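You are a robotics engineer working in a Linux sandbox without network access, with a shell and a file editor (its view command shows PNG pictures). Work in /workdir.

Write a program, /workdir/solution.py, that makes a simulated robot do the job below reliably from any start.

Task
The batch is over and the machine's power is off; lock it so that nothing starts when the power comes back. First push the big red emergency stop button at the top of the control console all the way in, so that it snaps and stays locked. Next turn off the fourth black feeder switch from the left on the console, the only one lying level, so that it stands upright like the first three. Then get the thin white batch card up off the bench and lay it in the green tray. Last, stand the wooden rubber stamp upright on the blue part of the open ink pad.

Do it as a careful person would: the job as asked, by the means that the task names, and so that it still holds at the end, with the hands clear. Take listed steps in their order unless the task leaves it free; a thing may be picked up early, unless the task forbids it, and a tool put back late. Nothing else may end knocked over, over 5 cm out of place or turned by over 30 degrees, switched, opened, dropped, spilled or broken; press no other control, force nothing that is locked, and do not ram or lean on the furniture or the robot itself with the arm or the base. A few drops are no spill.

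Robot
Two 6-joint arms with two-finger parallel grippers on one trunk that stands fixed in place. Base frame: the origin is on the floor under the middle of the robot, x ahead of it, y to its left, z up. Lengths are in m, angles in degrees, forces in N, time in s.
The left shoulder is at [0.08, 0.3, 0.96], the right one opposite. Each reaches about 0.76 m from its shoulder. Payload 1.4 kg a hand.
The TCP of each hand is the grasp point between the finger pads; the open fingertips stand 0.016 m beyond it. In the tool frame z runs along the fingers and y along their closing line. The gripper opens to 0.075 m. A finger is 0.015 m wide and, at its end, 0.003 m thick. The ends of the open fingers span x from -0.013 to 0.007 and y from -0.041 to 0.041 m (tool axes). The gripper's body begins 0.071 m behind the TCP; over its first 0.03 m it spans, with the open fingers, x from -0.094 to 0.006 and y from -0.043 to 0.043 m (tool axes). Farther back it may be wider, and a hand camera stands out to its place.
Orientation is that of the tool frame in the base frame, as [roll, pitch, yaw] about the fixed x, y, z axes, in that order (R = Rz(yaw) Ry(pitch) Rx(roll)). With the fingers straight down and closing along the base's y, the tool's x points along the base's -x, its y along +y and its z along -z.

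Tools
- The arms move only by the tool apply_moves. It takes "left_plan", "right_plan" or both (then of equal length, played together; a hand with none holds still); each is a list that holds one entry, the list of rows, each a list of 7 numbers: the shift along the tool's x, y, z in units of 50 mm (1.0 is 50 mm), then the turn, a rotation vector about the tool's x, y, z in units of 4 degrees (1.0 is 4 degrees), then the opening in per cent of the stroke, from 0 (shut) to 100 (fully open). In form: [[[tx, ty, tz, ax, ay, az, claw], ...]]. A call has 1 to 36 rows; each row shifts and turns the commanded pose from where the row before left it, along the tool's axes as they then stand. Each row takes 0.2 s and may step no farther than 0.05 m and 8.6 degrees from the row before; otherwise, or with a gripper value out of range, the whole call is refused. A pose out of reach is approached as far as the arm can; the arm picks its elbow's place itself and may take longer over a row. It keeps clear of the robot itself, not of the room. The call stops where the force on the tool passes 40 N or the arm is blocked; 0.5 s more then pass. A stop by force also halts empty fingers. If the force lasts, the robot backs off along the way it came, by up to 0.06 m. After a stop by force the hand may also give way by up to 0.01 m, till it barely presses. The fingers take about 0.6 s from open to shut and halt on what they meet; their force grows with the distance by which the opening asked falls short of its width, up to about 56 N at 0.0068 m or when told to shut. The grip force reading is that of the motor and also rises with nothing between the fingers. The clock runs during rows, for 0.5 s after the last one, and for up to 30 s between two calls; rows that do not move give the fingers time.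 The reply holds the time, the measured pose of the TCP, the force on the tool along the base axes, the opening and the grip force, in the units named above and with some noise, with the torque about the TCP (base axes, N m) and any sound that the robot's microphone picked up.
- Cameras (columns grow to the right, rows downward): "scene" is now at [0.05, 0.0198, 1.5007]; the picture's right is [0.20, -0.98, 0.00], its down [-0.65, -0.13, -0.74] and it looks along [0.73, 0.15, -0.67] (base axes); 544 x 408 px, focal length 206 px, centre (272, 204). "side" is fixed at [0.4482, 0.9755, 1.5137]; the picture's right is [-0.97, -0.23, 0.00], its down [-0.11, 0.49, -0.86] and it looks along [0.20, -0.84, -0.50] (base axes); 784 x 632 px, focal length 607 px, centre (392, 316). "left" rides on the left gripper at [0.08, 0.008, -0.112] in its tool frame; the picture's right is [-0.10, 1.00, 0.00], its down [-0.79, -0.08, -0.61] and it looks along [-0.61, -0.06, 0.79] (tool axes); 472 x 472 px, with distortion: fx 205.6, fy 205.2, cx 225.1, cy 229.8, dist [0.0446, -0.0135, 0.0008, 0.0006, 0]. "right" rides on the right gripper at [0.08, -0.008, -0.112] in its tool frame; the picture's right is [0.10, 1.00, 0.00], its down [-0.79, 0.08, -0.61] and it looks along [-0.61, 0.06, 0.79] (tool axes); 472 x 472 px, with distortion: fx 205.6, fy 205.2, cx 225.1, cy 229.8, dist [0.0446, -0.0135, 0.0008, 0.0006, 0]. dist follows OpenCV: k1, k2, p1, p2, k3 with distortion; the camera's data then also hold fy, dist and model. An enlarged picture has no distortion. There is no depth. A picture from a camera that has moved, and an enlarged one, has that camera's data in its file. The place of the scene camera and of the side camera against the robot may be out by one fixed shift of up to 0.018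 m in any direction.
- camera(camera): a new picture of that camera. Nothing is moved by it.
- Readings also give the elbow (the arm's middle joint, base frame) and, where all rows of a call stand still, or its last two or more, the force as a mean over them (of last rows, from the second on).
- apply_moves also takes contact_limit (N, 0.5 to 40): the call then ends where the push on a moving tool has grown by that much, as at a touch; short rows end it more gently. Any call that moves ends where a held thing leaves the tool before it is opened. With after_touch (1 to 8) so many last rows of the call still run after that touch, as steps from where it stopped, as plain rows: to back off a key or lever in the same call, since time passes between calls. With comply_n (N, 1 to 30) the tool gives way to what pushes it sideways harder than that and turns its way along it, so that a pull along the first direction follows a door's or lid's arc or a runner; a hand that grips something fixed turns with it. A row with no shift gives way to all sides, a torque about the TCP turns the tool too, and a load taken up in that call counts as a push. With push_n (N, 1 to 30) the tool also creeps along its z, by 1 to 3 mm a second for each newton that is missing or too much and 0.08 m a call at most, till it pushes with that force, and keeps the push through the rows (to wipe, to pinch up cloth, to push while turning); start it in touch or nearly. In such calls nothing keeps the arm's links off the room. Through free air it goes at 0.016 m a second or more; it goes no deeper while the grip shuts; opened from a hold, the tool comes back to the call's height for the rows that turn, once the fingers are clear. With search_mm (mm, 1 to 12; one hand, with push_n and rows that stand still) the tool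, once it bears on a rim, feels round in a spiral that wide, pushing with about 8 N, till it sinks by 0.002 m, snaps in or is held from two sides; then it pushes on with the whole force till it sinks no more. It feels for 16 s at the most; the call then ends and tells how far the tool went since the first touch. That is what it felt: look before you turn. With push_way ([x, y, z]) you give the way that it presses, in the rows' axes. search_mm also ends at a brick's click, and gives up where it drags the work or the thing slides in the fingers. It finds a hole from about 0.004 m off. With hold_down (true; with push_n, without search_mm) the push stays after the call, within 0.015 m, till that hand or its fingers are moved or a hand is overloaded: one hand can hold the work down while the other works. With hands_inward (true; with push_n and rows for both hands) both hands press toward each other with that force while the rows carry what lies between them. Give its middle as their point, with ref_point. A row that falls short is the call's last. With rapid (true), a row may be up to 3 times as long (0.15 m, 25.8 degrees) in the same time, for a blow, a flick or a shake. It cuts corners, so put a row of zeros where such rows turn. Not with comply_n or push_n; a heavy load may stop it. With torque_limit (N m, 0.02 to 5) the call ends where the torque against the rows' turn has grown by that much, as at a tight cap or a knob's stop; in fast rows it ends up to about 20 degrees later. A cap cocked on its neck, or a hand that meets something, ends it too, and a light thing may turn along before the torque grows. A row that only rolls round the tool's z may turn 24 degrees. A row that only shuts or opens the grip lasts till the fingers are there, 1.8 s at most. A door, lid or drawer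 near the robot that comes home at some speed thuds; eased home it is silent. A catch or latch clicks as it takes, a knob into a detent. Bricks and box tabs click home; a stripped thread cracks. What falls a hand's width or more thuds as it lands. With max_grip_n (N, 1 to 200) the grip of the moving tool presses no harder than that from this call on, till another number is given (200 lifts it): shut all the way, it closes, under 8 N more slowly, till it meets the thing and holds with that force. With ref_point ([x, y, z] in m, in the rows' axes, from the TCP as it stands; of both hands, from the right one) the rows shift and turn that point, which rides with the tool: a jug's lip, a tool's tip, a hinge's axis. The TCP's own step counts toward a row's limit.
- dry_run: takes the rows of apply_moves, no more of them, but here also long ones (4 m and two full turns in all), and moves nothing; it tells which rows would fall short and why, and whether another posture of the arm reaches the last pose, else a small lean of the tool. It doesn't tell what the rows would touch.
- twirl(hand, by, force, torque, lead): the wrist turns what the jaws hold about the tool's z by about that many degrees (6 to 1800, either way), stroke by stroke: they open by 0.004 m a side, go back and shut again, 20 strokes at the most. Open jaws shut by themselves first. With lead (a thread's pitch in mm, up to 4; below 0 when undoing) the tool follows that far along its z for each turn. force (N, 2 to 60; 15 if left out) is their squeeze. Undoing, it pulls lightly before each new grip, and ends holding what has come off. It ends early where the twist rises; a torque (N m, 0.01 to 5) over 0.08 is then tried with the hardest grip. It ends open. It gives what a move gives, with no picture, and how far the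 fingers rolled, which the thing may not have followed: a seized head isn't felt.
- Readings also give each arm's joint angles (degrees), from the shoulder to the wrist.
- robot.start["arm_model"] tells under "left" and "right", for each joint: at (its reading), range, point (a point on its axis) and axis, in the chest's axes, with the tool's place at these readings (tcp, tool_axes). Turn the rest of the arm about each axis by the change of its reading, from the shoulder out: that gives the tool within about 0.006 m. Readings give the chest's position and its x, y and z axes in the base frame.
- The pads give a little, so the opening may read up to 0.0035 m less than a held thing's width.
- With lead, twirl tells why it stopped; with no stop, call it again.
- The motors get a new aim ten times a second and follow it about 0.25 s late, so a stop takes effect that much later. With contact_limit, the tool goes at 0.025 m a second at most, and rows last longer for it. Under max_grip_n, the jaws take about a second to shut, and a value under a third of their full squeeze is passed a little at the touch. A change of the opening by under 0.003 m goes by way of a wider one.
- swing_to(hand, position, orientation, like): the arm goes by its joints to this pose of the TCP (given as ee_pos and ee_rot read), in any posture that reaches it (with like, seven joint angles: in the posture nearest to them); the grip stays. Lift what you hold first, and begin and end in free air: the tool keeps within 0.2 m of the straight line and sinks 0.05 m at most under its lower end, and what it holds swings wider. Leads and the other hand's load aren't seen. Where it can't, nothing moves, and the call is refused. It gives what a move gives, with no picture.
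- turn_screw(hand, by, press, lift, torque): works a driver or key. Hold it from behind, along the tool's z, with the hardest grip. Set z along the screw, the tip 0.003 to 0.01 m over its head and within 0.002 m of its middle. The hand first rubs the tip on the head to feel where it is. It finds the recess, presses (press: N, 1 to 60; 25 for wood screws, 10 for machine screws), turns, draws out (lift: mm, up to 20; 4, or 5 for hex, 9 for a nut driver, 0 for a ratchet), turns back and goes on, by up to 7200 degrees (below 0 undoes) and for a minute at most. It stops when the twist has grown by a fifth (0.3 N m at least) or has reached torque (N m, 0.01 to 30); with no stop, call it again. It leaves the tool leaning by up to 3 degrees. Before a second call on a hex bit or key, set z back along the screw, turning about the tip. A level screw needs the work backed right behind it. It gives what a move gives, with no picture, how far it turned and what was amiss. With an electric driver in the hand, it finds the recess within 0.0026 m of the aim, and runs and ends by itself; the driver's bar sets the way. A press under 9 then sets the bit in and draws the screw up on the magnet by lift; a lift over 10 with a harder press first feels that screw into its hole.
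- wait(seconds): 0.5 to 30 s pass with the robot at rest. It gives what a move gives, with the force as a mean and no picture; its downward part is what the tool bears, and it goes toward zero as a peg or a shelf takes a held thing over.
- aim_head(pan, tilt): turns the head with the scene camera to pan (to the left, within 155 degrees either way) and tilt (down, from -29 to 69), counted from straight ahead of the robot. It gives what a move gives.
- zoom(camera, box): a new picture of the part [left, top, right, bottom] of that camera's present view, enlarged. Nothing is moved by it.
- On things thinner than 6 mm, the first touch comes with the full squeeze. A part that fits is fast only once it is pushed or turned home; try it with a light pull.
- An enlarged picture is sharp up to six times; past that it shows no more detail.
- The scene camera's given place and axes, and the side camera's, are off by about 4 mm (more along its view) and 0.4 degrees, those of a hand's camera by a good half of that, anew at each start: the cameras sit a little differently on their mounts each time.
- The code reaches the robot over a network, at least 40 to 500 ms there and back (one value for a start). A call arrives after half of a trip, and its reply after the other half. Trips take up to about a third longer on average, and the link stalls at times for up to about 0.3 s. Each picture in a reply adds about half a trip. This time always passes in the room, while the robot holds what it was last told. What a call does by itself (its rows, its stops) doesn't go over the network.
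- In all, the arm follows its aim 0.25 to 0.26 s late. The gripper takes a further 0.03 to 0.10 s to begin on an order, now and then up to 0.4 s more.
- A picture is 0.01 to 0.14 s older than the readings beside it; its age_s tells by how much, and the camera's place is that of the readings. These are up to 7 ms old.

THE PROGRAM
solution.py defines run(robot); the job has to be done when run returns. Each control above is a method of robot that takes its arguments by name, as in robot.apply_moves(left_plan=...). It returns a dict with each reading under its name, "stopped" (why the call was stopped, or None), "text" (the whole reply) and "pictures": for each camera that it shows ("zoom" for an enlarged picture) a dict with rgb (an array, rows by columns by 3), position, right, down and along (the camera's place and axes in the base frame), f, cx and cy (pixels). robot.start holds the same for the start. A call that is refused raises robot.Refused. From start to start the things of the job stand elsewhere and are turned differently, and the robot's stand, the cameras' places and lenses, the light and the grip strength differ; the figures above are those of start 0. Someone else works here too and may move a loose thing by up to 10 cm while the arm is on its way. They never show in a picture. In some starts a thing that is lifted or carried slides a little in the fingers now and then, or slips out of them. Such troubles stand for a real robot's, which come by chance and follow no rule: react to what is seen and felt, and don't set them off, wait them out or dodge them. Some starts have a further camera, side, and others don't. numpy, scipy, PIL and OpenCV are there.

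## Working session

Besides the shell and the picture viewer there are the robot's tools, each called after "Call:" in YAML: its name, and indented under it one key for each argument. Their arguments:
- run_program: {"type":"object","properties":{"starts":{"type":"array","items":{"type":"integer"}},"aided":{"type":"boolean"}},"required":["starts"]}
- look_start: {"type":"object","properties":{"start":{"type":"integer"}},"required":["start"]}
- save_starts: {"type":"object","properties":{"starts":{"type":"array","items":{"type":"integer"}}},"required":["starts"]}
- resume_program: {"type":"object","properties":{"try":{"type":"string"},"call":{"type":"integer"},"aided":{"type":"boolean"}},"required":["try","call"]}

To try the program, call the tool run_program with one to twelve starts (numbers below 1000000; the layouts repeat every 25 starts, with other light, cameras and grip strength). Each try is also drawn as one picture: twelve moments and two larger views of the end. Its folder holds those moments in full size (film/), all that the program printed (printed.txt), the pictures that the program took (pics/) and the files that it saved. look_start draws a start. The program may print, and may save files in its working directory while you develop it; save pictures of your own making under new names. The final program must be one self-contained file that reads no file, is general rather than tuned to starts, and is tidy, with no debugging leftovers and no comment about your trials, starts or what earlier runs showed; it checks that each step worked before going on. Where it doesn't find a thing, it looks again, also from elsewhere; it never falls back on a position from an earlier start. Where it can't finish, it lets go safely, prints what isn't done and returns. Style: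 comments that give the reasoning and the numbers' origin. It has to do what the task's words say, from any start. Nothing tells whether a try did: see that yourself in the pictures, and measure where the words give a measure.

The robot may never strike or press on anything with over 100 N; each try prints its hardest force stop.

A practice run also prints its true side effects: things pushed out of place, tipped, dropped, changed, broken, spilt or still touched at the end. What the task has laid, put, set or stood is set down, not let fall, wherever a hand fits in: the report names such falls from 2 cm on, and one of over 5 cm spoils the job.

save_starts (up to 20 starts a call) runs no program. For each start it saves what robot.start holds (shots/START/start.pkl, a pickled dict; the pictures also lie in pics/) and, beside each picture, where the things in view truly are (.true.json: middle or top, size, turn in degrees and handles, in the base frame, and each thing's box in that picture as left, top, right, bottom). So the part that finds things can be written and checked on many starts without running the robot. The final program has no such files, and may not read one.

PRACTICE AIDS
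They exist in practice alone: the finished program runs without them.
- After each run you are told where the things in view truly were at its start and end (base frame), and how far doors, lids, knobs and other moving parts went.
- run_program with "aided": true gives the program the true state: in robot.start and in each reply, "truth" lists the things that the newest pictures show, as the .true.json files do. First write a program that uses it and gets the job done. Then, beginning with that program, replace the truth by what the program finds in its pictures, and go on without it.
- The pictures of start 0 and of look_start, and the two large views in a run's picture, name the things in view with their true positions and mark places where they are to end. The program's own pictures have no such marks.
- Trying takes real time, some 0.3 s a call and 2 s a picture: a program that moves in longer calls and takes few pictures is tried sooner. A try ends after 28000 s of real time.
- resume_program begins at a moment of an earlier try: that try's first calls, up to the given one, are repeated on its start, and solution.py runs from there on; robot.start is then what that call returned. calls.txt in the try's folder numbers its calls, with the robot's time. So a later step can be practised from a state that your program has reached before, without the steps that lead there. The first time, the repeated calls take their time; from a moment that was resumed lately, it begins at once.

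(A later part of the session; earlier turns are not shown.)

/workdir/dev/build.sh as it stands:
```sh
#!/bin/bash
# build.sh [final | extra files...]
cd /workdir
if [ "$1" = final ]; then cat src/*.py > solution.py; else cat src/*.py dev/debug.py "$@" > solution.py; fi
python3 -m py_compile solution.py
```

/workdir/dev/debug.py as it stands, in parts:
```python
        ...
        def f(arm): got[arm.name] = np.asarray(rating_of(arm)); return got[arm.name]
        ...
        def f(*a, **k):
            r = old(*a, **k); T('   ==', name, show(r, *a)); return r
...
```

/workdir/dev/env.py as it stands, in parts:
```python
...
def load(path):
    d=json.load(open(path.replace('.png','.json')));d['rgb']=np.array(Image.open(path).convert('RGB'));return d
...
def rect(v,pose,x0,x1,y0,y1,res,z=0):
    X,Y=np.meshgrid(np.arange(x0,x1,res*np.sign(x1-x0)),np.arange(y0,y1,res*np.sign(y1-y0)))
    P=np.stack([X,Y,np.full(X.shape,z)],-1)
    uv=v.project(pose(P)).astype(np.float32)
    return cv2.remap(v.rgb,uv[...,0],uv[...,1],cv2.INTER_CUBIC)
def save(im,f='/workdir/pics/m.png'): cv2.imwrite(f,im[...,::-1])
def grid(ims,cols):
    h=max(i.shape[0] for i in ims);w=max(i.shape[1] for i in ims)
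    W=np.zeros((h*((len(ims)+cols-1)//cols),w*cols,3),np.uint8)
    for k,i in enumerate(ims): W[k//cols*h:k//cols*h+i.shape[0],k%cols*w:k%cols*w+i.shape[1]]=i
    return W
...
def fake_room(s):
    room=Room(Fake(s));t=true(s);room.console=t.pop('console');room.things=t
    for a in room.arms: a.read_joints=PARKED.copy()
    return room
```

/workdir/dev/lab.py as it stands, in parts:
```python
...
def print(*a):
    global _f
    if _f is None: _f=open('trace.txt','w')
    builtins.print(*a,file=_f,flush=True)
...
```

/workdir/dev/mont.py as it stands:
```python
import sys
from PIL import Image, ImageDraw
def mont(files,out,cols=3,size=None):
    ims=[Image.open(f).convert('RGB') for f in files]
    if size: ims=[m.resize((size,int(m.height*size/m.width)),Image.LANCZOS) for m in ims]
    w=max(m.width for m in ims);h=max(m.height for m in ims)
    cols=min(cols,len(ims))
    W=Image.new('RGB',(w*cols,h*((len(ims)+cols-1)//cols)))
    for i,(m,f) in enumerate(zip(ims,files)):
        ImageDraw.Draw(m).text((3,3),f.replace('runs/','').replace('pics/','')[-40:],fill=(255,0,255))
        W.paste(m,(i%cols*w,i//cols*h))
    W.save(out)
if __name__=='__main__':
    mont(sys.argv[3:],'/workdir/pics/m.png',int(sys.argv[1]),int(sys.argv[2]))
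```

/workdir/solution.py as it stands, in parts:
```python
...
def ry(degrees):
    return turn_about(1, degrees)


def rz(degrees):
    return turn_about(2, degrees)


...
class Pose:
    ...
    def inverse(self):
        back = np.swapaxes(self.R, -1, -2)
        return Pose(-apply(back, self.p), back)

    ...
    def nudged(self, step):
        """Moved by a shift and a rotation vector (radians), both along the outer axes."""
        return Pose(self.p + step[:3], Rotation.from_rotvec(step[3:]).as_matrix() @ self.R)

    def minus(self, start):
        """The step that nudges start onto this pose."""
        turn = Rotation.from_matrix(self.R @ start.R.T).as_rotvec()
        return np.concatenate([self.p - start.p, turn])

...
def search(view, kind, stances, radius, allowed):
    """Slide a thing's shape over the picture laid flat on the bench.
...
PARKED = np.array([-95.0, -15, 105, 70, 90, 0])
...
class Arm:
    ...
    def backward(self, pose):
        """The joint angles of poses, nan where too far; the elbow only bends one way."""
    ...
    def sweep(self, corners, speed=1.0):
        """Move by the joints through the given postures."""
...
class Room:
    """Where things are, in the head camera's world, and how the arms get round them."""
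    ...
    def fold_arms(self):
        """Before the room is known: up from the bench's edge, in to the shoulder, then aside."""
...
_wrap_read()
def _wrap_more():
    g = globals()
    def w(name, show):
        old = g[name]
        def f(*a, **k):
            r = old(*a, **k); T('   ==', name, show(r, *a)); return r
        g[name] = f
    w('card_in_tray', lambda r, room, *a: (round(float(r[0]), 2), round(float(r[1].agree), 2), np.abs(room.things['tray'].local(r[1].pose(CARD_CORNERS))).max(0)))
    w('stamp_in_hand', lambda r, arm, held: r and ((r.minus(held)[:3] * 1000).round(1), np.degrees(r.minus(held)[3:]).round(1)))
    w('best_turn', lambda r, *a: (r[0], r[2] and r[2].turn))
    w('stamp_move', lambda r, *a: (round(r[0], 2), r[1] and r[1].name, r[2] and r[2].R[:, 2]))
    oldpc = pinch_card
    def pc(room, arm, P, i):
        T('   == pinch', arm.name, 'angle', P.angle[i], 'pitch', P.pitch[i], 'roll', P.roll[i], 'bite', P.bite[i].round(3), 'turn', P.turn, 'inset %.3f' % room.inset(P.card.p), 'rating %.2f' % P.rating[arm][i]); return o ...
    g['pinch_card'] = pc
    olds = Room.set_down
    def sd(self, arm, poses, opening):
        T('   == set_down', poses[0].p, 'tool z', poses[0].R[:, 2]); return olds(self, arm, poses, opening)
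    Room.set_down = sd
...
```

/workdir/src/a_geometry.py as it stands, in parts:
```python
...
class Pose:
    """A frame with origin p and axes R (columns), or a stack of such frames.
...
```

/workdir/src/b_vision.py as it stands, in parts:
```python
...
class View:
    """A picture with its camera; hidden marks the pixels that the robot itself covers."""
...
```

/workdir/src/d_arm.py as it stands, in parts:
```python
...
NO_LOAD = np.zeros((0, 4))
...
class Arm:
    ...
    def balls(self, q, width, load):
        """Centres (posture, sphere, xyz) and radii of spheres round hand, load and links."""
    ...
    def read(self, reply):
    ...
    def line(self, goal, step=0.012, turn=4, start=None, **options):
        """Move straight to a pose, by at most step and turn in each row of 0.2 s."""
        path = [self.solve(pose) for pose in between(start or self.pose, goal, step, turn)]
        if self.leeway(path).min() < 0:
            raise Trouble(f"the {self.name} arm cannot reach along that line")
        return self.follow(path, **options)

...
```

```bash
cd /workdir; cat > dev/tr.sh <<'EOF'
#!/bin/bash
# tr.sh RUNDIR from-pattern [lines] [width] : compact trace
cd /workdir
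sed -n "/${2:-.}/,\$p" $1/trace.txt | grep -v -e '  search' -e 'fit #' -e '<park' | sed "s/<_run_code//; s/<_run_module_as_main//; s/ err .*//; s/ tq \[[^]]*\]//; s/ console frame/ c/; s/  */ /g; s/<work_at//; s/np.float64//g" | head -${3:-60} | cut -c1-${4:-170}
EOF
cat > dev/ev.sh <<'EOF'
#!/bin/bash
# events only
cd /workdir
grep -h -e '==' -e '!!' -e 'stopped' -e 'choose' -e thud $1/trace.txt | grep -v -e 'choose the em' -e 'choose the fe' | sed "s/ p \[.*\] w / w /; s/  */ /g; s/np.float64//g" | head -${2:-30} | cut -c1-${3:-200}
EOF
chmod +x dev/*.sh; dev/ev.sh runs/018_start4 14; dev/tr.sh runs/018_start4 "choose the card" 75 | grep -v -e "note tray" -e "note pad" -e "note stamp"; dev/ev.sh runs/018_start0 14
```

```text
 == card_in_tray (0.0, 0.0, array([0.1091, 0.126 , 0.003 ]))
 choose the card {'left': (163, 195, 1.87), 'right': (0, 195, -inf)}
!! Trouble the left hand does not find the card where it was
 == card_in_tray (0.0, 0.0, array([0.1091, 0.126 , 0.003 ]))
 choose the card {'left': (152, 195, 1.83), 'right': (8, 195, 0.83)}
 == card_in_tray (0.0, 0.0, array([0.1091, 0.126 , 0.003 ]))
 == pinch right angle 210 pitch 6 roll -90 bite 0.022 turn 0 inset 0.013 rating 3.12
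 == set_down [ 0.4312 -0.0026 0.9415] tool z [ 0.8808 0.1916 -0.433 ]
 == card_in_tray (0.0, 0.0, array([0.1091, 0.126 , 0.003 ]))
 == pinch right angle 210 pitch 6 roll -90 bite 0.022 turn 0 inset 0.013 rating 3.12
 == set_down [ 0.4311 -0.0029 0.9415] tool z [ 0.8803 0.1937 -0.433 ]
 == card_in_tray (0.0, 0.0, array([0.1091, 0.126 , 0.003 ]))
 == pinch right angle 210 pitch 6 roll -90 bite 0.022 turn 0 inset 0.013 rating 3.12
 == set_down [ 0.4313 -0.0029 0.9415] tool z [ 0.8798 0.1959 -0.433 ]
 choose the card {'left': (163, 195, 1.87), 'right': (0, 195, -inf)}
 114.1 l sweep<travel<take 21 p [0.4109 0.27 0.9611] lag [ 1. -1. -1.] F [-8. 1. -2.] w 0.0 9.7 
 surprise 0.7 [ 2.2 -4.8 2.3] [-0.2 0.3 1.3]
 learn agree 0.78 n 149 tool moved [-1.3 3.2 -1.6] [ 0.6 0.1 -0.5] left [ 0.6 -0.5 0.2] [0.4 0.3 0.8]
 note card [0.3953 0.2689 0.8783] -180 c [-0.3827 -0.0618] 180
 116.5 l line<slide_card<move_card 4 p [0.4125 0.2677 0.9199] lag [-1. -1. -6.] F [0. 1. 2.] w 0.0 9.8 
 surprise 18.7 [ 24.7 -82.8 -0.2] [0.2 0.3 1.2]
 learn agree 0.80 n 150 tool moved [ 0.3 -0. 0.3] [-0.1 -0.2 0. ] left [ 0.4 -0.1 0.2] [0.1 0.1 0. ]
 note card [0.4203 0.186 0.8783] -179 c [-0.3577 -0.1447] -179
!! Trouble the left hand does not find the card where it was
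 note card [0.4179 0.1872 0.8783] -179 c [-0.3601 -0.1435] -179
 == card_in_tray (0.0, 0.0, array([0.1091, 0.126 , 0.003 ]))
 choose the card {'left': (152, 195, 1.83), 'right': (8, 195, 0.83)}
 132.1 l sweep<travel<take 26 p [0.4337 0.1839 0.9603] lag [ 1. 1. -2.] F [-8. 3. -4.] w 0.0 10.1 
 surprise 0.4 [ 2.1 -2.4 0.1] [-0.1 0.1 0.7]
 learn agree 0.81 n 150 tool moved [-1.7 1.7 0. ] [ 0.2 0. -0.4] left [ 0.3 -0.3 0.1] [0.2 0.1 0.4]
 note card [0.4182 0.1869 0.8783] -179 c [-0.3599 -0.1437] -179
 134.4 l line<slide_card<move_card 4 p [0.4311 0.1892 0.9173] lag [ 0. 2. -5.] F [ 6. -2. 2.] w 0.0 10.2 
 surprise 0.4 [0.7 1.5 0.2] [-0.1 -0.1 0.2]
 learn agree 0.78 n 135 tool moved [-0.4 -0.9 -0.2] [ 0. 0. -0.1] left [0.2 0.6 0. ] [-0. -0. 0.1]
 note card [0.4184 0.1876 0.8783] -179 c [-0.3596 -0.1431] -179
 136.7 l line<slide_card<move_card 1 p [0.4322 0.1881 0.9089] lag [-1. 0. -6.] F [ 2. -2. 2.] w 0.0 9.8 
 138.6 l line<slide_card<move_card 6 p [0.4328 0.1869 0.8929] lag [ -1. 1. -17.] F [ 5. -0. 9.] w 0.0 9.9 
 147.7 l line<slide_card<move_card 39 p [0.3386 0.1824 0.8955] lag [-20. 5. -14.] F [ 4. -2. 6.] w 0.0 9.8 
 149.8 l line<slide_card<move_card 7 p [0.3186 0.186 0.896 ] lag [-23. 7. -14.] F [ 4. -1. 5.] w 0.0 9.9 
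 151.9 l line<slide_card<move_card 7 p [0.3198 0.188 0.9293] lag [ 1. -1. 1.] F [-0. 0. -2.] w 0.0 9.7 
 learn agree 0.80 n 147 tool moved [-0.6 0.8 -2.5] [ 0.1 0. -0. ] left [-0.6 0.8 0.2] [ 0. 0.1 -0. ]
 note card [0.3034 0.1882 0.8783] -179 c [-0.4746 -0.1424] -179
 note card [0.3033 0.1894 0.8783] -179 c [-0.4747 -0.1412] -179
 == card_in_tray (0.0, 0.0, array([0.1091, 0.126 , 0.003 ]))
 == pinch right angle 210 pitch 6 roll -90 bite 0.022 turn 0 inset 0.013 rating 3.12
 172.2 r sweep<travel<take 49 p [0.2196 0.1357 0.9438] lag [-1. -2. -4.] F [ 2. -1. 3.] w 0.0238 0.1 
 surprise 1.4 [-13.9 -5. 5.4] [0.2 0.5 0.2]
 learn agree 0.85 n 147 tool moved [11.1 2.7 -3.6] [-0.4 -0. -0.2] left [-2.7 -2.8 1.1] [-0.2 0.5 0.1]
 note card [0.3006 0.1866 0.8783] -179 c [-0.4774 -0.144 ] -179
 174.7 r line<pinch_card<pc 5 p [0.2182 0.1319 0.8917] lag [ -4. -3. -12.] F [ 0. -0. 2.] w 0.0238 0.0 ["right hand out of reach, approached as far as the arm can: row 5 
 175.6 r line<settle<pinch_card 1 p [0.2182 0.1319 0.8916] lag [ -7. -3. -19.] F [-0. 0. 2.] w 0.0238 0.0 ["right hand out of reach, approached as far as the arm can: row
 176.5 r line<settle<pinch_card 1 p [0.2182 0.1319 0.8916] lag [ -5. -1. -12.] F [-0. 0. 1.] w 0.0238 0.1 ["right hand out of reach, approached as far as the arm can: row
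 177.3 r line<settle<pinch_card 1 p [0.2181 0.1319 0.8915] lag [ -5. -1. -11.] F [1. 1. 2.] w 0.0238 0.0 ["right hand out of reach, approached as far as the arm can: row 
 178.2 r line<pinch_card<pc 9 p [0.2181 0.1318 0.8915] lag [ 27. 19. -15.] F [1. 1. 2.] w 0.0238 0.0 ["right hand out of reach, approached as far as the arm can: row 1 (r
 179.0 r line<pinch_card<pc 4 p [0.2181 0.1318 0.8915] lag [28. 21. 7.] F [1. 0. 2.] w 0.0238 0.0 ["right hand out of reach, approached as far as the arm can: row 1 (row 
 180.7 r grip<pinch_card<pc 3 p [0.218 0.1316 0.8893] lag [0. 0. 2.] F [ 1. 1. -0.] w 0.0 32.8 {'max_grip_n': 40} 
 182.4 r line<lay_card<move_card 5 p [0.2173 0.1303 0.9036] lag [ 1. -0. 8.] F [ 0. 2. -4.] w 0.0 33.4 
 188.4 r carry<lay_card<move_card 27 p [ 0.4278 -0.0049 0.9916] lag [ 3. 1. 10.] F [ 0. 0. -2.] w 0.0 32.9 
 surprise 0.4 [ 3.5 -1.6 -1.8] [-0.7 -0. -0.3]
 learn agree 0.90 n 57 tool moved [-2.6 0.6 1.8] [0.5 0.1 0.2] left [0.7 0.1 0.1] [-0.2 0. -0.2]
 == set_down [ 0.4312 -0.0026 0.9415] tool z [ 0.8808 0.1916 -0.433 ]
 191.1 r line<set_down<sd 7 p [ 0.431 -0.0039 0.9559] lag [ 2. 1. -2.] F [-0. 0. 3.] w 0.0 33.8 
 192.7 r line<set_down<sd 5 p [ 0.4319 -0.0024 0.9416] lag [ 1. 0. -2.] F [-1. 0. 2.] w 0.0 33.3 
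 194.3 r grip<set_down<sd 3 p [ 0.4314 -0.0031 0.94 ] lag [ 2. 1. -1.] F [-2. -2. 1.] w 0.012 0.1 
 196.8 r line<set_down<sd 9 p [ 0.4001 -0.0063 0.9576] lag [-0. -2. 5.] F [ 3. 3. -1.] w 0.012 0.1 
 199.7 r line<set_down<sd 11 p [ 0.3989 -0.0105 0.9956] lag [ 2. 1. 12.] F [ 1. -1. -3.] w 0.012 0.0 
 note card [0.3033 0.1894 0.8783] -179 c [-0.4747 -0.1412] -179
 == card_in_tray (0.0, 0.0, array([0.1091, 0.126 , 0.003 ]))
 == pinch right angle 210 pitch 6 roll -90 bite 0.022 turn 0 inset 0.013 rating 3.12
 224.2 r sweep<travel<take 49 p [0.2195 0.1328 0.9419] lag [-2. -1. -4.] F [0. 1. 2.] w 0.024 0.0 
 surprise 0.8 [-5.7 -1.8 3.3] [0.2 0.7 0.4]
 learn agree 0.85 n 145 tool moved [ 2.7 -0.1 -1.8] [-0.5 -0.2 -0.2] left [-2.6 -2.7 1.2] [-0.3 0.5 0.1]
 note card [0.3007 0.1867 0.8783] -179 c [-0.4774 -0.1439] -179
 226.7 r line<pinch_card<pc 5 p [0.2167 0.1302 0.8922] lag [ -3. -1. -13.] F [ 0. -1. 3.] w 0.024 0.1 ["right hand out of reach, approached as far as the arm can: row 5 (
 227.6 r line<settle<pinch_card 1 p [0.2161 0.1301 0.8912] lag [ -5. 3. -16.] F [ 1. -1. 2.] w 0.024 0.1 ["right hand out of reach, approached as far as the arm can: row 
 228.4 r line<settle<pinch_card 1 p [0.2161 0.1301 0.8911] lag [ -1. 1. -17.] F [ 0. -1. 2.] w 0.024 0.0 ["right hand out of reach, approached as far as the arm can: row 
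 229.3 r line<settle<pinch_card 1 p [0.216 0.1301 0.8911] lag [ -1. 2. -10.] F [ 0. -1. 3.] w 0.024 0.2 ["right hand out of reach, approached as far as the arm can: row 1
 230.2 r line<pinch_card<pc 9 p [0.216 0.1301 0.8911] lag [ 29. 21. -15.] F [ 0. -1. 3.] w 0.024 0.0 ["right hand out of reach, approached as far as the arm can: row 1 (r
 231.0 r line<pinch_card<pc 4 p [0.216 0.1301 0.8911] lag [30. 23. 7.] F [-0. -1. 2.] w 0.024 0.0 ["right hand out of reach, approached as far as the arm can: row 1 (row 
 71.6 l press<press<push_stop 2 w 0.0 0.1 ['heard: click', 'stopped in row 2 (left hand): the force on the tool passed its limit at 40 N (the readings are from after the stop); the commanded pose is n
 == card_in_tray (0.0, 0.0, array([0.0693, 0.1151, 0.003 ]))
 choose the card {'left': (151, 195, 1.83), 'right': (0, 195, -inf)}
 == card_in_tray (0.0, 0.0, array([0.0693, 0.1151, 0.003 ]))
 == pinch left angle 150 pitch 18 roll 90 bite 0.022 turn 0 inset 0.015 rating 2.72
 == set_down [0.6039 0.0517 0.9408] tool z [ 0.2973 -0.8509 -0.433 ]
 == card_in_tray (0.58, 0.37, array([0.1309, 0.0684, 0.003 ]))
!! Trouble the card was not found
 == card_in_tray (0.57, 0.38, array([0.1048, 0.0572, 0.003 ]))
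!! Trouble no clear way to the card
 choose the card {'left': (0, 195, -inf), 'right': (0, 195, -inf)}
 == card_in_tray (0.57, 0.38, array([0.1048, 0.0572, 0.003 ]))
!! Trouble the card was not found
 == card_in_tray (0.58, 0.39, array([0.1308, 0.0693, 0.003 ]))
```

```bash
cd /workdir; sed -i "s/l\[:170\]/l[:400]/" dev/debug.py; grep -m2 -h "out of reach" runs/018_start4/trace.txt | cut -c150-600; grep -m3 -n -i "reach" runs/018_start4/calls.txt | cut -c1-400; dev/tr.sh runs/018_start0 "== pinch" 26; python3 - <<'EOF'
exec(open('/workdir/dev/env.py').read())
M=pickle.load(open('/workdir/runs/018_start4/moves.pkl','rb'))
for m in M:
    if m[0]=='right' and not m[9]: print(m[4].round(0),m[6].round(0)); break
EOF
ls runs/018_start0/pics | sed -n '150,200p' | grep png | tr '\n' ' '; grep -n "fit #" runs/018_start0/trace.txt | sed -n '28,45p' | tr '\n' ' '
```

```text
reach, approached as far as the arm can: row 5 (row 5: the arm would meet the robot's body; short by 0.009 m and 0.0 degrees)"]
f reach, approached as far as the arm can: row 1 (row 1: the arm would meet the robot's body; short by 0.021 m and 0.0 degrees)"]
 == pinch left angle 150 pitch 18 roll 90 bite 0.022 turn 0 inset 0.015 rating 2.72
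 174.4 l sweep<travel<take 32 p [0.2508 0.2198 0.9538] lag [ 3. 1. -1.] F [1. 1. 1.] w 0.024 0.0 
 surprise 0.5 [-1.5 -2. 1.4] [-0.3 0.3 -1.3]
 learn agree 0.86 n 135 tool moved [ 0.6 1.1 -0.7] [ 0.2 -0. 0.3] left [-1.2 -0.2 0.7] [-0.2 0.3 -0.9]
 note card [0.3349 0.278 0.8777] -115 c [-0.4744 -0.0388] -115
 177.6 l line<pinch_card<pc 5 p [0.252 0.2211 0.8924] lag [2. 2. 0.] F [-1. -0. 2.] w 0.024 0.0 
 180.2 l line<pinch_card<pc 9 p [0.2792 0.2415 0.8852] lag [2. 3. 2.] F [-1. -5. -2.] w 0.024 0.0 
 183.0 l line<pinch_card<pc 10 p [0.2852 0.2465 0.923 ] lag [2. 1. 3.] F [-1. -1. -1.] w 0.024 0.1 
 185.1 l grip<pinch_card<pc 3 p [0.2866 0.245 0.9249] lag [0. 2. 1.] F [-1. -0. 0.] w 0.0 42.6 {'max_grip_n': 40} 
 186.9 l line<lay_card<move_card 5 p [0.2863 0.246 0.9449] lag [2. 1. 3.] F [-0. 1. -3.] w 0.0 41.9 
 197.6 l carry<lay_card<move_card 45 p [0.6062 0.0539 0.9989] lag [ 1. 3. -10.] F [-0. 0. 2.] w 0.0 41.5 
 surprise 0.5 [-2. -5.8 -4.8] [-0.6 0.9 -0.2]
 learn agree 0.94 n 63 tool moved [0.6 4.5 4.7] [ 0.2 -0.8 0.3] left [ 0.4 -0.9 -0.4] [-0.4 0.1 0.2]
 note tray [0.6095 0.0052 0.8777] 137 c [-0.2002 -0.3121] 137
 == set_down [0.6039 0.0517 0.9408] tool z [ 0.2973 -0.8509 -0.433 ]
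 201.2 l line<set_down<sd 9 p [0.6099 0.0487 0.9741] lag [ -6. 2. -27.] F [0. 1. 3.] w 0.0 41.6 
 204.4 l line<set_down<sd 12 p [0.6122 0.047 0.9668] lag [-11. 7. -46.] F [-4. 0. 3.] w 0.0 42.1 
 206.1 l grip<set_down<sd 3 p [0.6012 0.0512 0.931 ] lag [ -1. 3. -10.] F [0. 1. 1.] w 0.012 0.1 
 208.7 l line<set_down<sd 9 p [0.5921 0.0828 0.944 ] lag [-3. 4. 5.] F [ 9. -1. -0.] w 0.012 0.0 
 211.7 l line<set_down<sd 11 p [0.5922 0.0823 0.9938] lag [0. 3. 9.] F [-1. 0. -3.] w 0.012 0.0 
 note tray [0.6092 0.006 0.8777] 137 c [-0.2006 -0.3112] 137
 note pad [0.6173 0.4108 0.8777] 10 c [-0.1918 0.0936] 9
 note stamp [0.4934 0.2145 0.8777] 63 c [-0.3159 -0.1026] 63
 == card_in_tray (0.58, 0.37, array([0.1309, 0.0684, 0.003 ]))
 257.8 l sweep<travel<scan 22 p [0.4411 0.2981 1.0729] lag [ 2. 1. -4.] F [-1. 1. -0.] w 0.012 0.0 
 262.9 l sweep<travel<scan 7 p [0.3904 0.1073 1.0805] lag [-2. 2. 0.] F [ 2. -1. -2.] w 0.012 0.1 
[ 93.  42. 128. -66. 152. -76.] [ 92.  40. 129. -65. 152. -76.]
152_scene.png 153_zoom.png 154_zoom.png 155_zoom.png 157_left.png 158_zoom.png 159_zoom.png 162_left.png 163_zoom.png 164_zoom.png 165_zoom.png 167_left.png 168_zoom.png 169_zoom.png 170_zoom.png 173_left.png 174_zoom.png 177_right.png 178_zoom.png 179_zoom.png 182_right.png 183_zoom.png 185_right.png 186_zoom.png 188_right.png 191_scene.png 126:   fit #27 paper agree 0.00 n 0 132:   fit #28 pale agree 0.86 n 135 144:   fit #29 green agree 0.94 n 63 157:   fit #30 pale agree 0.40 n 54 160:   fit #31 pale agree 0.36 n 50 163:   fit #32 pale agree 0.39 n 60 166:   fit #33 green agree 0.69 n 46 170:   fit #34 blue agree 0.74 n 55 174:   fit #35 wood agree 0.75 n 56 177:   fit #36 paper agree 0.37 n 23 181:   fit #37 pale agree 0.32 n 48 188:   fit #38 pale agree 0.47 n 62 193:   fit #39 pale agree 0.35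 n 45 196:   fit #40 pale agree 0.46 n 61 199:   fit #41 pale agree 0.44 n 59 202:   fit #42 pale agree 0.39 n 61 206:   fit #43 pale agree 0.24 n 30 209:   fit #44 pale agree 0.44 n 79 
```

```bash
cd /workdir; R=runs/018_start0; ls $R/film | tr '\n' ' '; python3 dev/mont.py 4 400 $R/fit28.jpg $(ls $R/pics/*left.png | sed -n '/1[23][0-9]_left/p' | tail -2) $R/fit29.jpg $R/fit36.jpg $R/film/$(ls $R/film | sed -n 3p) runs/018_start4/film/$(ls runs/018_start4/film | sed -n 4p)
```

```text
00_0s.png 01_206s.png 02_380s.png 03_602s.png 04_714s.png 05_800s.png 06_957s.png 07_1035s.png 08_1065s.png 09_1142s.png 10_1161s.png 11_1231s.png 
```

View /workdir/pics/m.png

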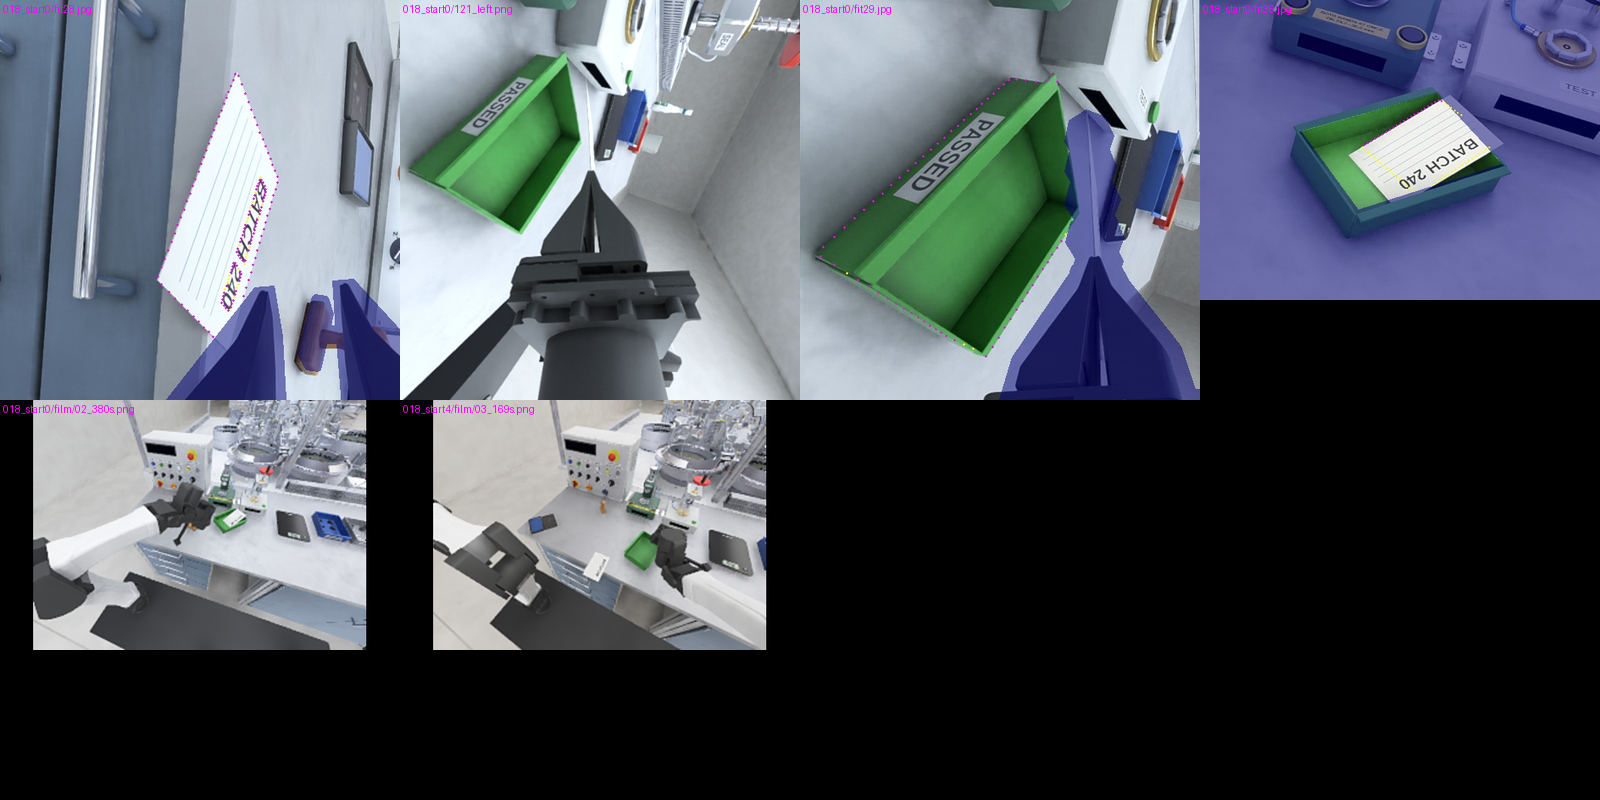

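```bash
cd /workdir; python3 - <<'EOF'
exec(open('/workdir/dev/env.py').read())
v=View(load('runs/018_start4/pics/'+sorted(f for f in os.listdir('runs/018_start4/pics') if f.endswith('scene.png'))[3]))
s=View(load('shots/4/pics/000_side.png')) if os.path.exists('shots/4/pics/000_side.png') else None
s0=View(load('shots/0/pics/000_side.png'))
ims=[]
for w in (v,s0):
    im=rect(w,Pose(),-0.2,0.4,0.55,-0.55,0.002,z=0.893).copy()
    for x in np.arange(-0.2,0.4,0.1): cv2.line(im,(int((x+0.2)/0.002),0),(int((x+0.2)/0.002),550),(255,0,0) if abs(x)<1e-6 else (255,255,0),1)
    for y in np.arange(-0.5,0.55,0.1): cv2.line(im,(0,int((0.55-y)/0.002)),(8,int((0.55-y)/0.002)),(255,255,0),1)
    ims.append(im)
save(grid(ims+[cv2.resize(v.rgb,None,fx=1.2,fy=1.2)],3))
room=fake_room(4);arm=room.arms[1]
c,r=arm.balls(np.array([92,40,129,-65,152,-76.]),0.024,NO_LOAD)
for a,b in zip(c[0],r): 
    if a[0]-b<0.14: print(a,b)
EOF
```

```text
[0.1478 0.1193 0.8841] 0.018
[0.1518 0.1205 0.9199] 0.018
[0.1463 0.0888 0.8832] 0.022
[0.1509 0.0901 0.9229] 0.022
[0.1161 0.1359 0.8892] 0.022
[0.1197 0.1369 0.921 ] 0.022
[0.1265 0.0824 0.8806] 0.026
[0.1321 0.084  0.9303] 0.026
[0.1003 0.1296 0.8821] 0.026
[0.1059 0.1311 0.9318] 0.026
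[0.0829 0.0869 0.9106] 0.036
[0.0474 0.067  0.9153] 0.04
[0.1274 0.0214 0.9076] 0.014
[ 0.1554 -0.0148  0.9137] 0.02
[0.0467 0.0819 0.9754] 0.04
[ 0.0497 -0.0048  0.9332] 0.045
[ 0.0534 -0.1104  1.1622] 0.05
[ 0.0506 -0.0312  0.9904] 0.036
[ 0.0515 -0.0576  1.0477] 0.036
[ 0.0525 -0.084   1.105 ] 0.036
[ 0.058  -0.2431  1.0207] 0.04
[ 0.0557 -0.1768  1.0915] 0.04
```

View /workdir/pics/m.png

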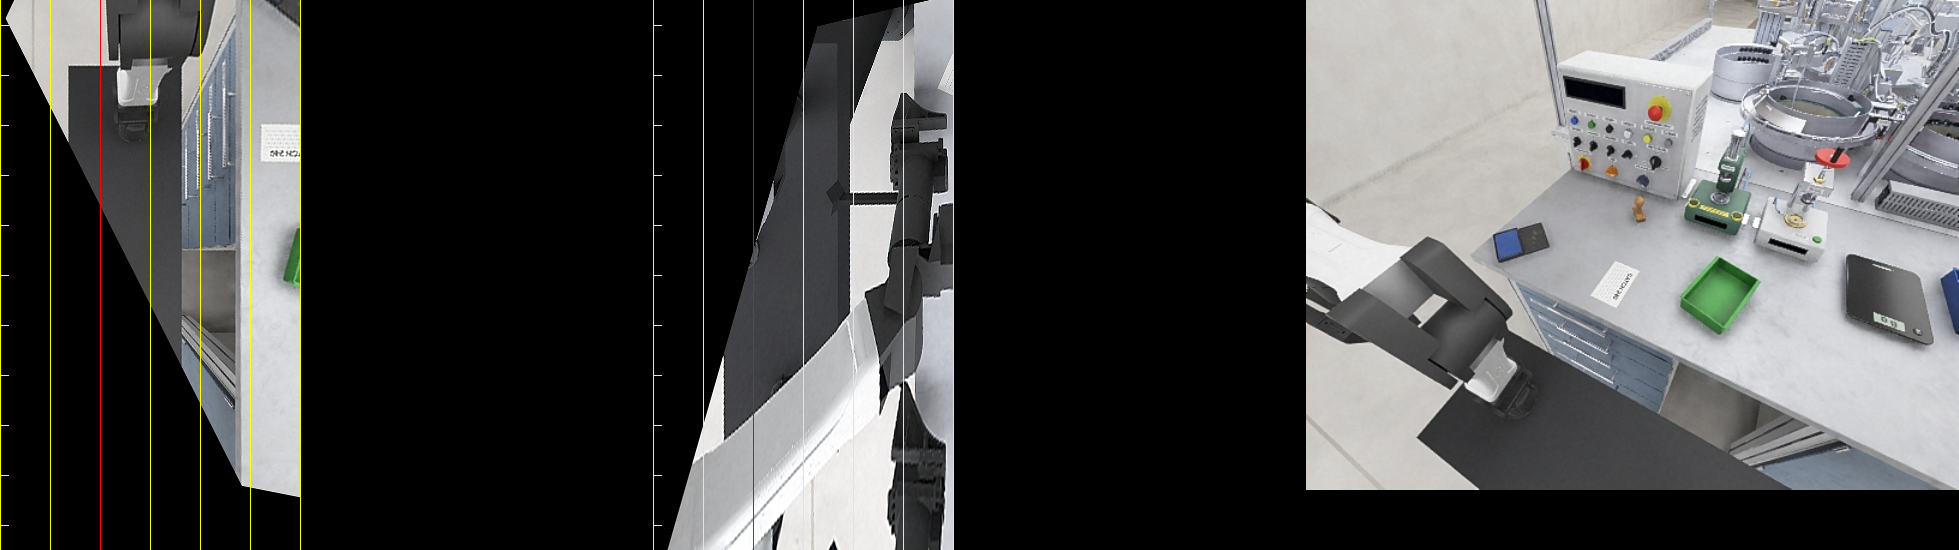

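```bash
cd /workdir; cat > dev/x4.py <<'EOF'
import re
def run(robot):
    room=Room(robot);room.fold_arms()
    arm=room.arms[1]
    def probe(label,a,b,n=30):
        ways=[a]+[a.nudged(b.minus(a)*k/n) for k in range(1,n+1)]
        rows=[];last=arm.aim
        for p in ways:
            s=last.inverse()*p;rows.append([float(v) for v in (*s.p/0.05,*Rotation.from_matrix(s.R).as_rotvec(degrees=True)/4,30)]);last=p
        t=robot.dry_run(right_plan=[rows])['text']
        m=re.search(r'row (\d+)',t)
        k=int(m.group(1))-1 if m else None
        print(label,k,k is not None and ways[k].p,t[:170].replace('\n',' '))
        if k:
            c,r=arm.balls(arm.backward(ways[k]),0.024,NO_LOAD);c=c[0]
            print('    lowest over platform',min([(round(p[2]-x,3),i) for i,(p,x) in enumerate(zip(c,r)) if p[0]-x<0.17],default=None),'nearest front',min([(round(p[0]-x,3),i) for i,(p,x) in enumerate(zip(c,r)) if p[2]-x<0.85],default=None),'pole',min([(round(np.hypot(p[0],p[1])-x,3),i,p) for i,(p,x) in enumerate(zip(c,r))]))
    start=Pose([0.2,-0.05,1.05],rz(60)@ry(170));arm.sweep([np.append(60,PARKED[1:]),arm.backward(start)])
    down=rz(70)@ry(175)
    probe('down',Pose([0.14,-0.03,0.97],down),Pose([0.14,-0.03,0.79],down))
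    probe('front',Pose([0.30,-0.05,0.80],down),Pose([0.12,-0.05,0.80],down))
    for z in (0.95,1.1):
        probe('pole',Pose([0.16,0.0,z],rz(90)@ry(170)),Pose([-0.05,0.0,z],rz(90)@ry(170)))
    for yaw,roll in ((30,-90),(30,90),(10,-90),(50,90)):
        R=rz(yaw)@ry(96)@rz(roll)
        probe('pinch %d %d'%(yaw,roll),Pose([0.4,0.1,0.885],R),Pose([0.19,0.1,0.885],R))
        probe('pinchdown %d %d'%(yaw,roll),Pose([0.25,0.1,0.97],R),Pose([0.25,0.1,0.82],R))
EOF
dev/build.sh dev/x4.py; sed -i 's/^_wrap_more()/_wrap_more()/' solution.py
```

```text
(no output)
```

Call:
run_program:
  starts: [4]
  aided: true

```text
start 4: the program ran to its end; ended at 20 s after 18 calls; force stops 0; side effects: none; picture: runs/019_start4/film.png
truly, at the start (base frame, m): emergency stop middle [0.738, 0.32, 1.175], slid to 0.0 (shut 0.0, open 0.008); end cap feeder switch middle [0.757, 0.417, 1.015], turned to 90.0 degrees (shut 0.0, open 90.0); index card middle [0.385, 0.259, 0.88], turned 179.0 degrees; passed tray middle [0.463, 0.008, 0.9], turned 165.0 degrees; rubber stamp middle [0.646, 0.319, 0.919], turned -138.0 degrees; ink pad top [0.357, 0.6, 0.894], turned -128.0 degrees; ink pad middle [0.385, 0.578, 0.888], turned -128.0 degrees; kitchen scale tare button middle [0.564, -0.415, 0.899], slid to -0.0 (shut 0.0, open 0.002); tools drawer middle [0.531, 0.32, 0.766], slid to 0.0 (shut 0.0, open 0.4); kitchen scale middle [0.65, -0.36, 0.889], turned -90.0 degrees; left cupboard door middle [0.319, -0.573, 0.466], turned to 0.0 degrees (shut 0.0, open 110.0)
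truly, at the end (base frame, m): emergency stop middle [0.738, 0.32, 1.175], slid to 0.0 (shut 0.0, open 0.008); end cap feeder switch middle [0.757, 0.417, 1.015], turned to 90.0 degrees (shut 0.0, open 90.0); index card middle [0.385, 0.259, 0.88], turned 179.0 degrees; passed tray middle [0.463, 0.008, 0.9], turned 165.0 degrees; rubber stamp middle [0.646, 0.319, 0.919], turned -138.0 degrees; ink pad top [0.357, 0.6, 0.894], turned -128.0 degrees; ink pad middle [0.385, 0.578, 0.888], turned -128.0 degrees
truly, parts that move: emergency stop slides from 0 (shut) to 8 (open) mm: 0 at the start, 0 to 0 on the way, 0 at the end; end cap feeder switch turns from 0 (shut) to 90 (open) degrees: 90 at the start, 90 to 90 on the way, 90 at the end; kitchen scale tare button slides from 0 (shut) to 2 (open) mm: -0 at the start, -0 to -0 on the way, -0 at the end; tools drawer slides from 0 (shut) to 400 (open) mm: 0 at the start, 0 to 0 on the way, 0 at the end; left cupboard door turns from 0 (shut) to 110 (open) degrees: 0 at the start, 0 to 0 on the way, 0 at the end
.055), 21, array([ 0.0989, -0.0168,  0.9149]))
pinchdown 30 -90 11 [0.25  0.1   0.915] right hand would fall short: row 12, 13, 14, 15, 16, 17, 18, 19, 20, 21, 22, 23, 24, 25, 26, 27, 28, 29, 30, 31 (row 12: the arm would meet the robot's body; short by 0.0
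    lowest over platform (np.float64(0.873), 12) nearest front None pole (np.float64(0.037), 21, array([ 0.0798, -0.0171,  0.946 ]))
pinch 30 90 24 [0.232 0.1   0.885] right hand would fall short: row 25, 26, 27, 28, 29, 30, 31 (row 25: the arm would meet the robot's body; short by 0.007 m and 0.0 degrees; no clear posture reaches the l
    lowest over platform (np.float64(0.843), 13) nearest front (np.float64(0.139), 13) pole (np.float64(0.073), 17, array([ 0.111 , -0.0207,  0.9024]))
pinchdown 30 90 19 [0.25  0.1   0.875] right hand would fall short: row 20, 21, 22, 23, 24, 25, 26, 27, 28, 29, 30, 31 (row 20: joint 4 at its end (1 is at the shoulder); short by 0.007 m and 1.0 degrees; no c
    lowest over platform (np.float64(0.833), 13) nearest front (np.float64(0.157), 13) pole (np.float64(0.091), 17, array([ 0.129 , -0.0207,  0.8924]))
pinch 10 -90 20 [0.26  0.1   0.885] right hand would fall short: row 21, 22, 23, 24, 25, 26, 27, 28, 29, 30, 31 (row 21: the arm would meet the robot's body; short by 0.007 m and 0.0 degrees; no clear postu
    lowest over platform (np.float64(0.843), 12) nearest front (np.float64(0.135), 14) pole (np.float64(0.047), 23, array([0.0823, 0.0126, 0.9846]))
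pinchdown 10 -90 12 [0.25 0.1  0.91] right hand would fall short: row 13, 14, 15, 16, 17, 18, 19, 20, 21, 22, 23, 24, 25, 26, 27, 28, 29, 30, 31 (row 13: the arm would meet the robot's body; short by 0.006 m
    lowest over platform (np.float64(0.868), 12) nearest front None pole (np.float64(0.039), 23, array([0.0746, 0.0094, 1.0091]))
pinch 50 90 14 [0.302 0.1   0.885] right hand would fall short: row 15, 16, 17, 18, 19, 20, 21, 22, 23, 24, 25, 26, 27, 28, 29, 30, 31 (row 15: joint 4 at its end (1 is at the shoulder); short by 0.009 m a
    lowest over platform (np.float64(0.865), 21) nearest front (np.float64(0.233), 13) pole (np.float64(0.161), 19, array([0.1686, 0.0655, 0.8888]))
pinchdown 50 90 13 [0.25  0.1   0.905] right hand would fall short: row 14, 15, 16, 17, 18, 19, 20, 21, 22, 23, 24, 25, 26, 27, 28, 29, 30, 31 (row 14: joint 4 at its end (1 is at the shoulder); short by 0.005
    lowest over platform (np.float64(0.882), 16) nearest front None pole (np.float64(0.114), 19, array([0.1166, 0.0655, 0.9088]))
```

```bash
cd /workdir; head -10 runs/019_start4/printed.txt | sed -E 's/row [0-9, ]+\(/(/; s/np.float64//g' | cut -c1-200; python3 dev/mont.py 4 400 $(ls shots/*/pics/000_side.png | head -8)
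```

```text
down 16 [ 0.14  -0.03   0.874] right hand would fall short: (row 17: the arm would meet the robot's body; short by 0.003 m and 0.0 degrees
    lowest over platform ((0.857), 0) nearest front None pole ((0.095), 12, array([ 0.1201, -0.0116,  0.9612]))
front 13 [ 0.222 -0.05   0.8  ] right hand would fall short: (row 14: the arm would meet the robot's body; short by 0.004 m and
    lowest over platform ((0.993), 26) nearest front ((0.184), 8) pole ((0.173), 24, array([ 0.1772, -0.1109,  1.1228]))
pole 17 [0.041 0.    0.95 ] right hand would fall short: (row 18: the arm would meet the robot's body; short by 0.007 m and 0.0 degrees; no
    lowest over platform ((0.934), 0) nearest front None pole ((-0.01), 12, array([0.016 , 0.0028, 1.0378]))
pole 0 [0.16 0.   1.1 ] right hand would fall short: (row 1: joint 4 at its 
pinch 30 -90 18 [0.274 0.1   0.885] right hand would fall short: (row 19: the arm would meet the robot's body; short by 0.009 m and 0.0 degrees; no cle
    lowest over platform ((0.843), 12) nearest front ((0.136), 14) pole ((0.055), 21, array([ 0.0989, -0.0168,  0.9149]))
pinchdown 30 -90 11 [0.25  0.1   0.915] right hand would fall short: (row 12: the arm would meet the robot's body; short by 0.0
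```

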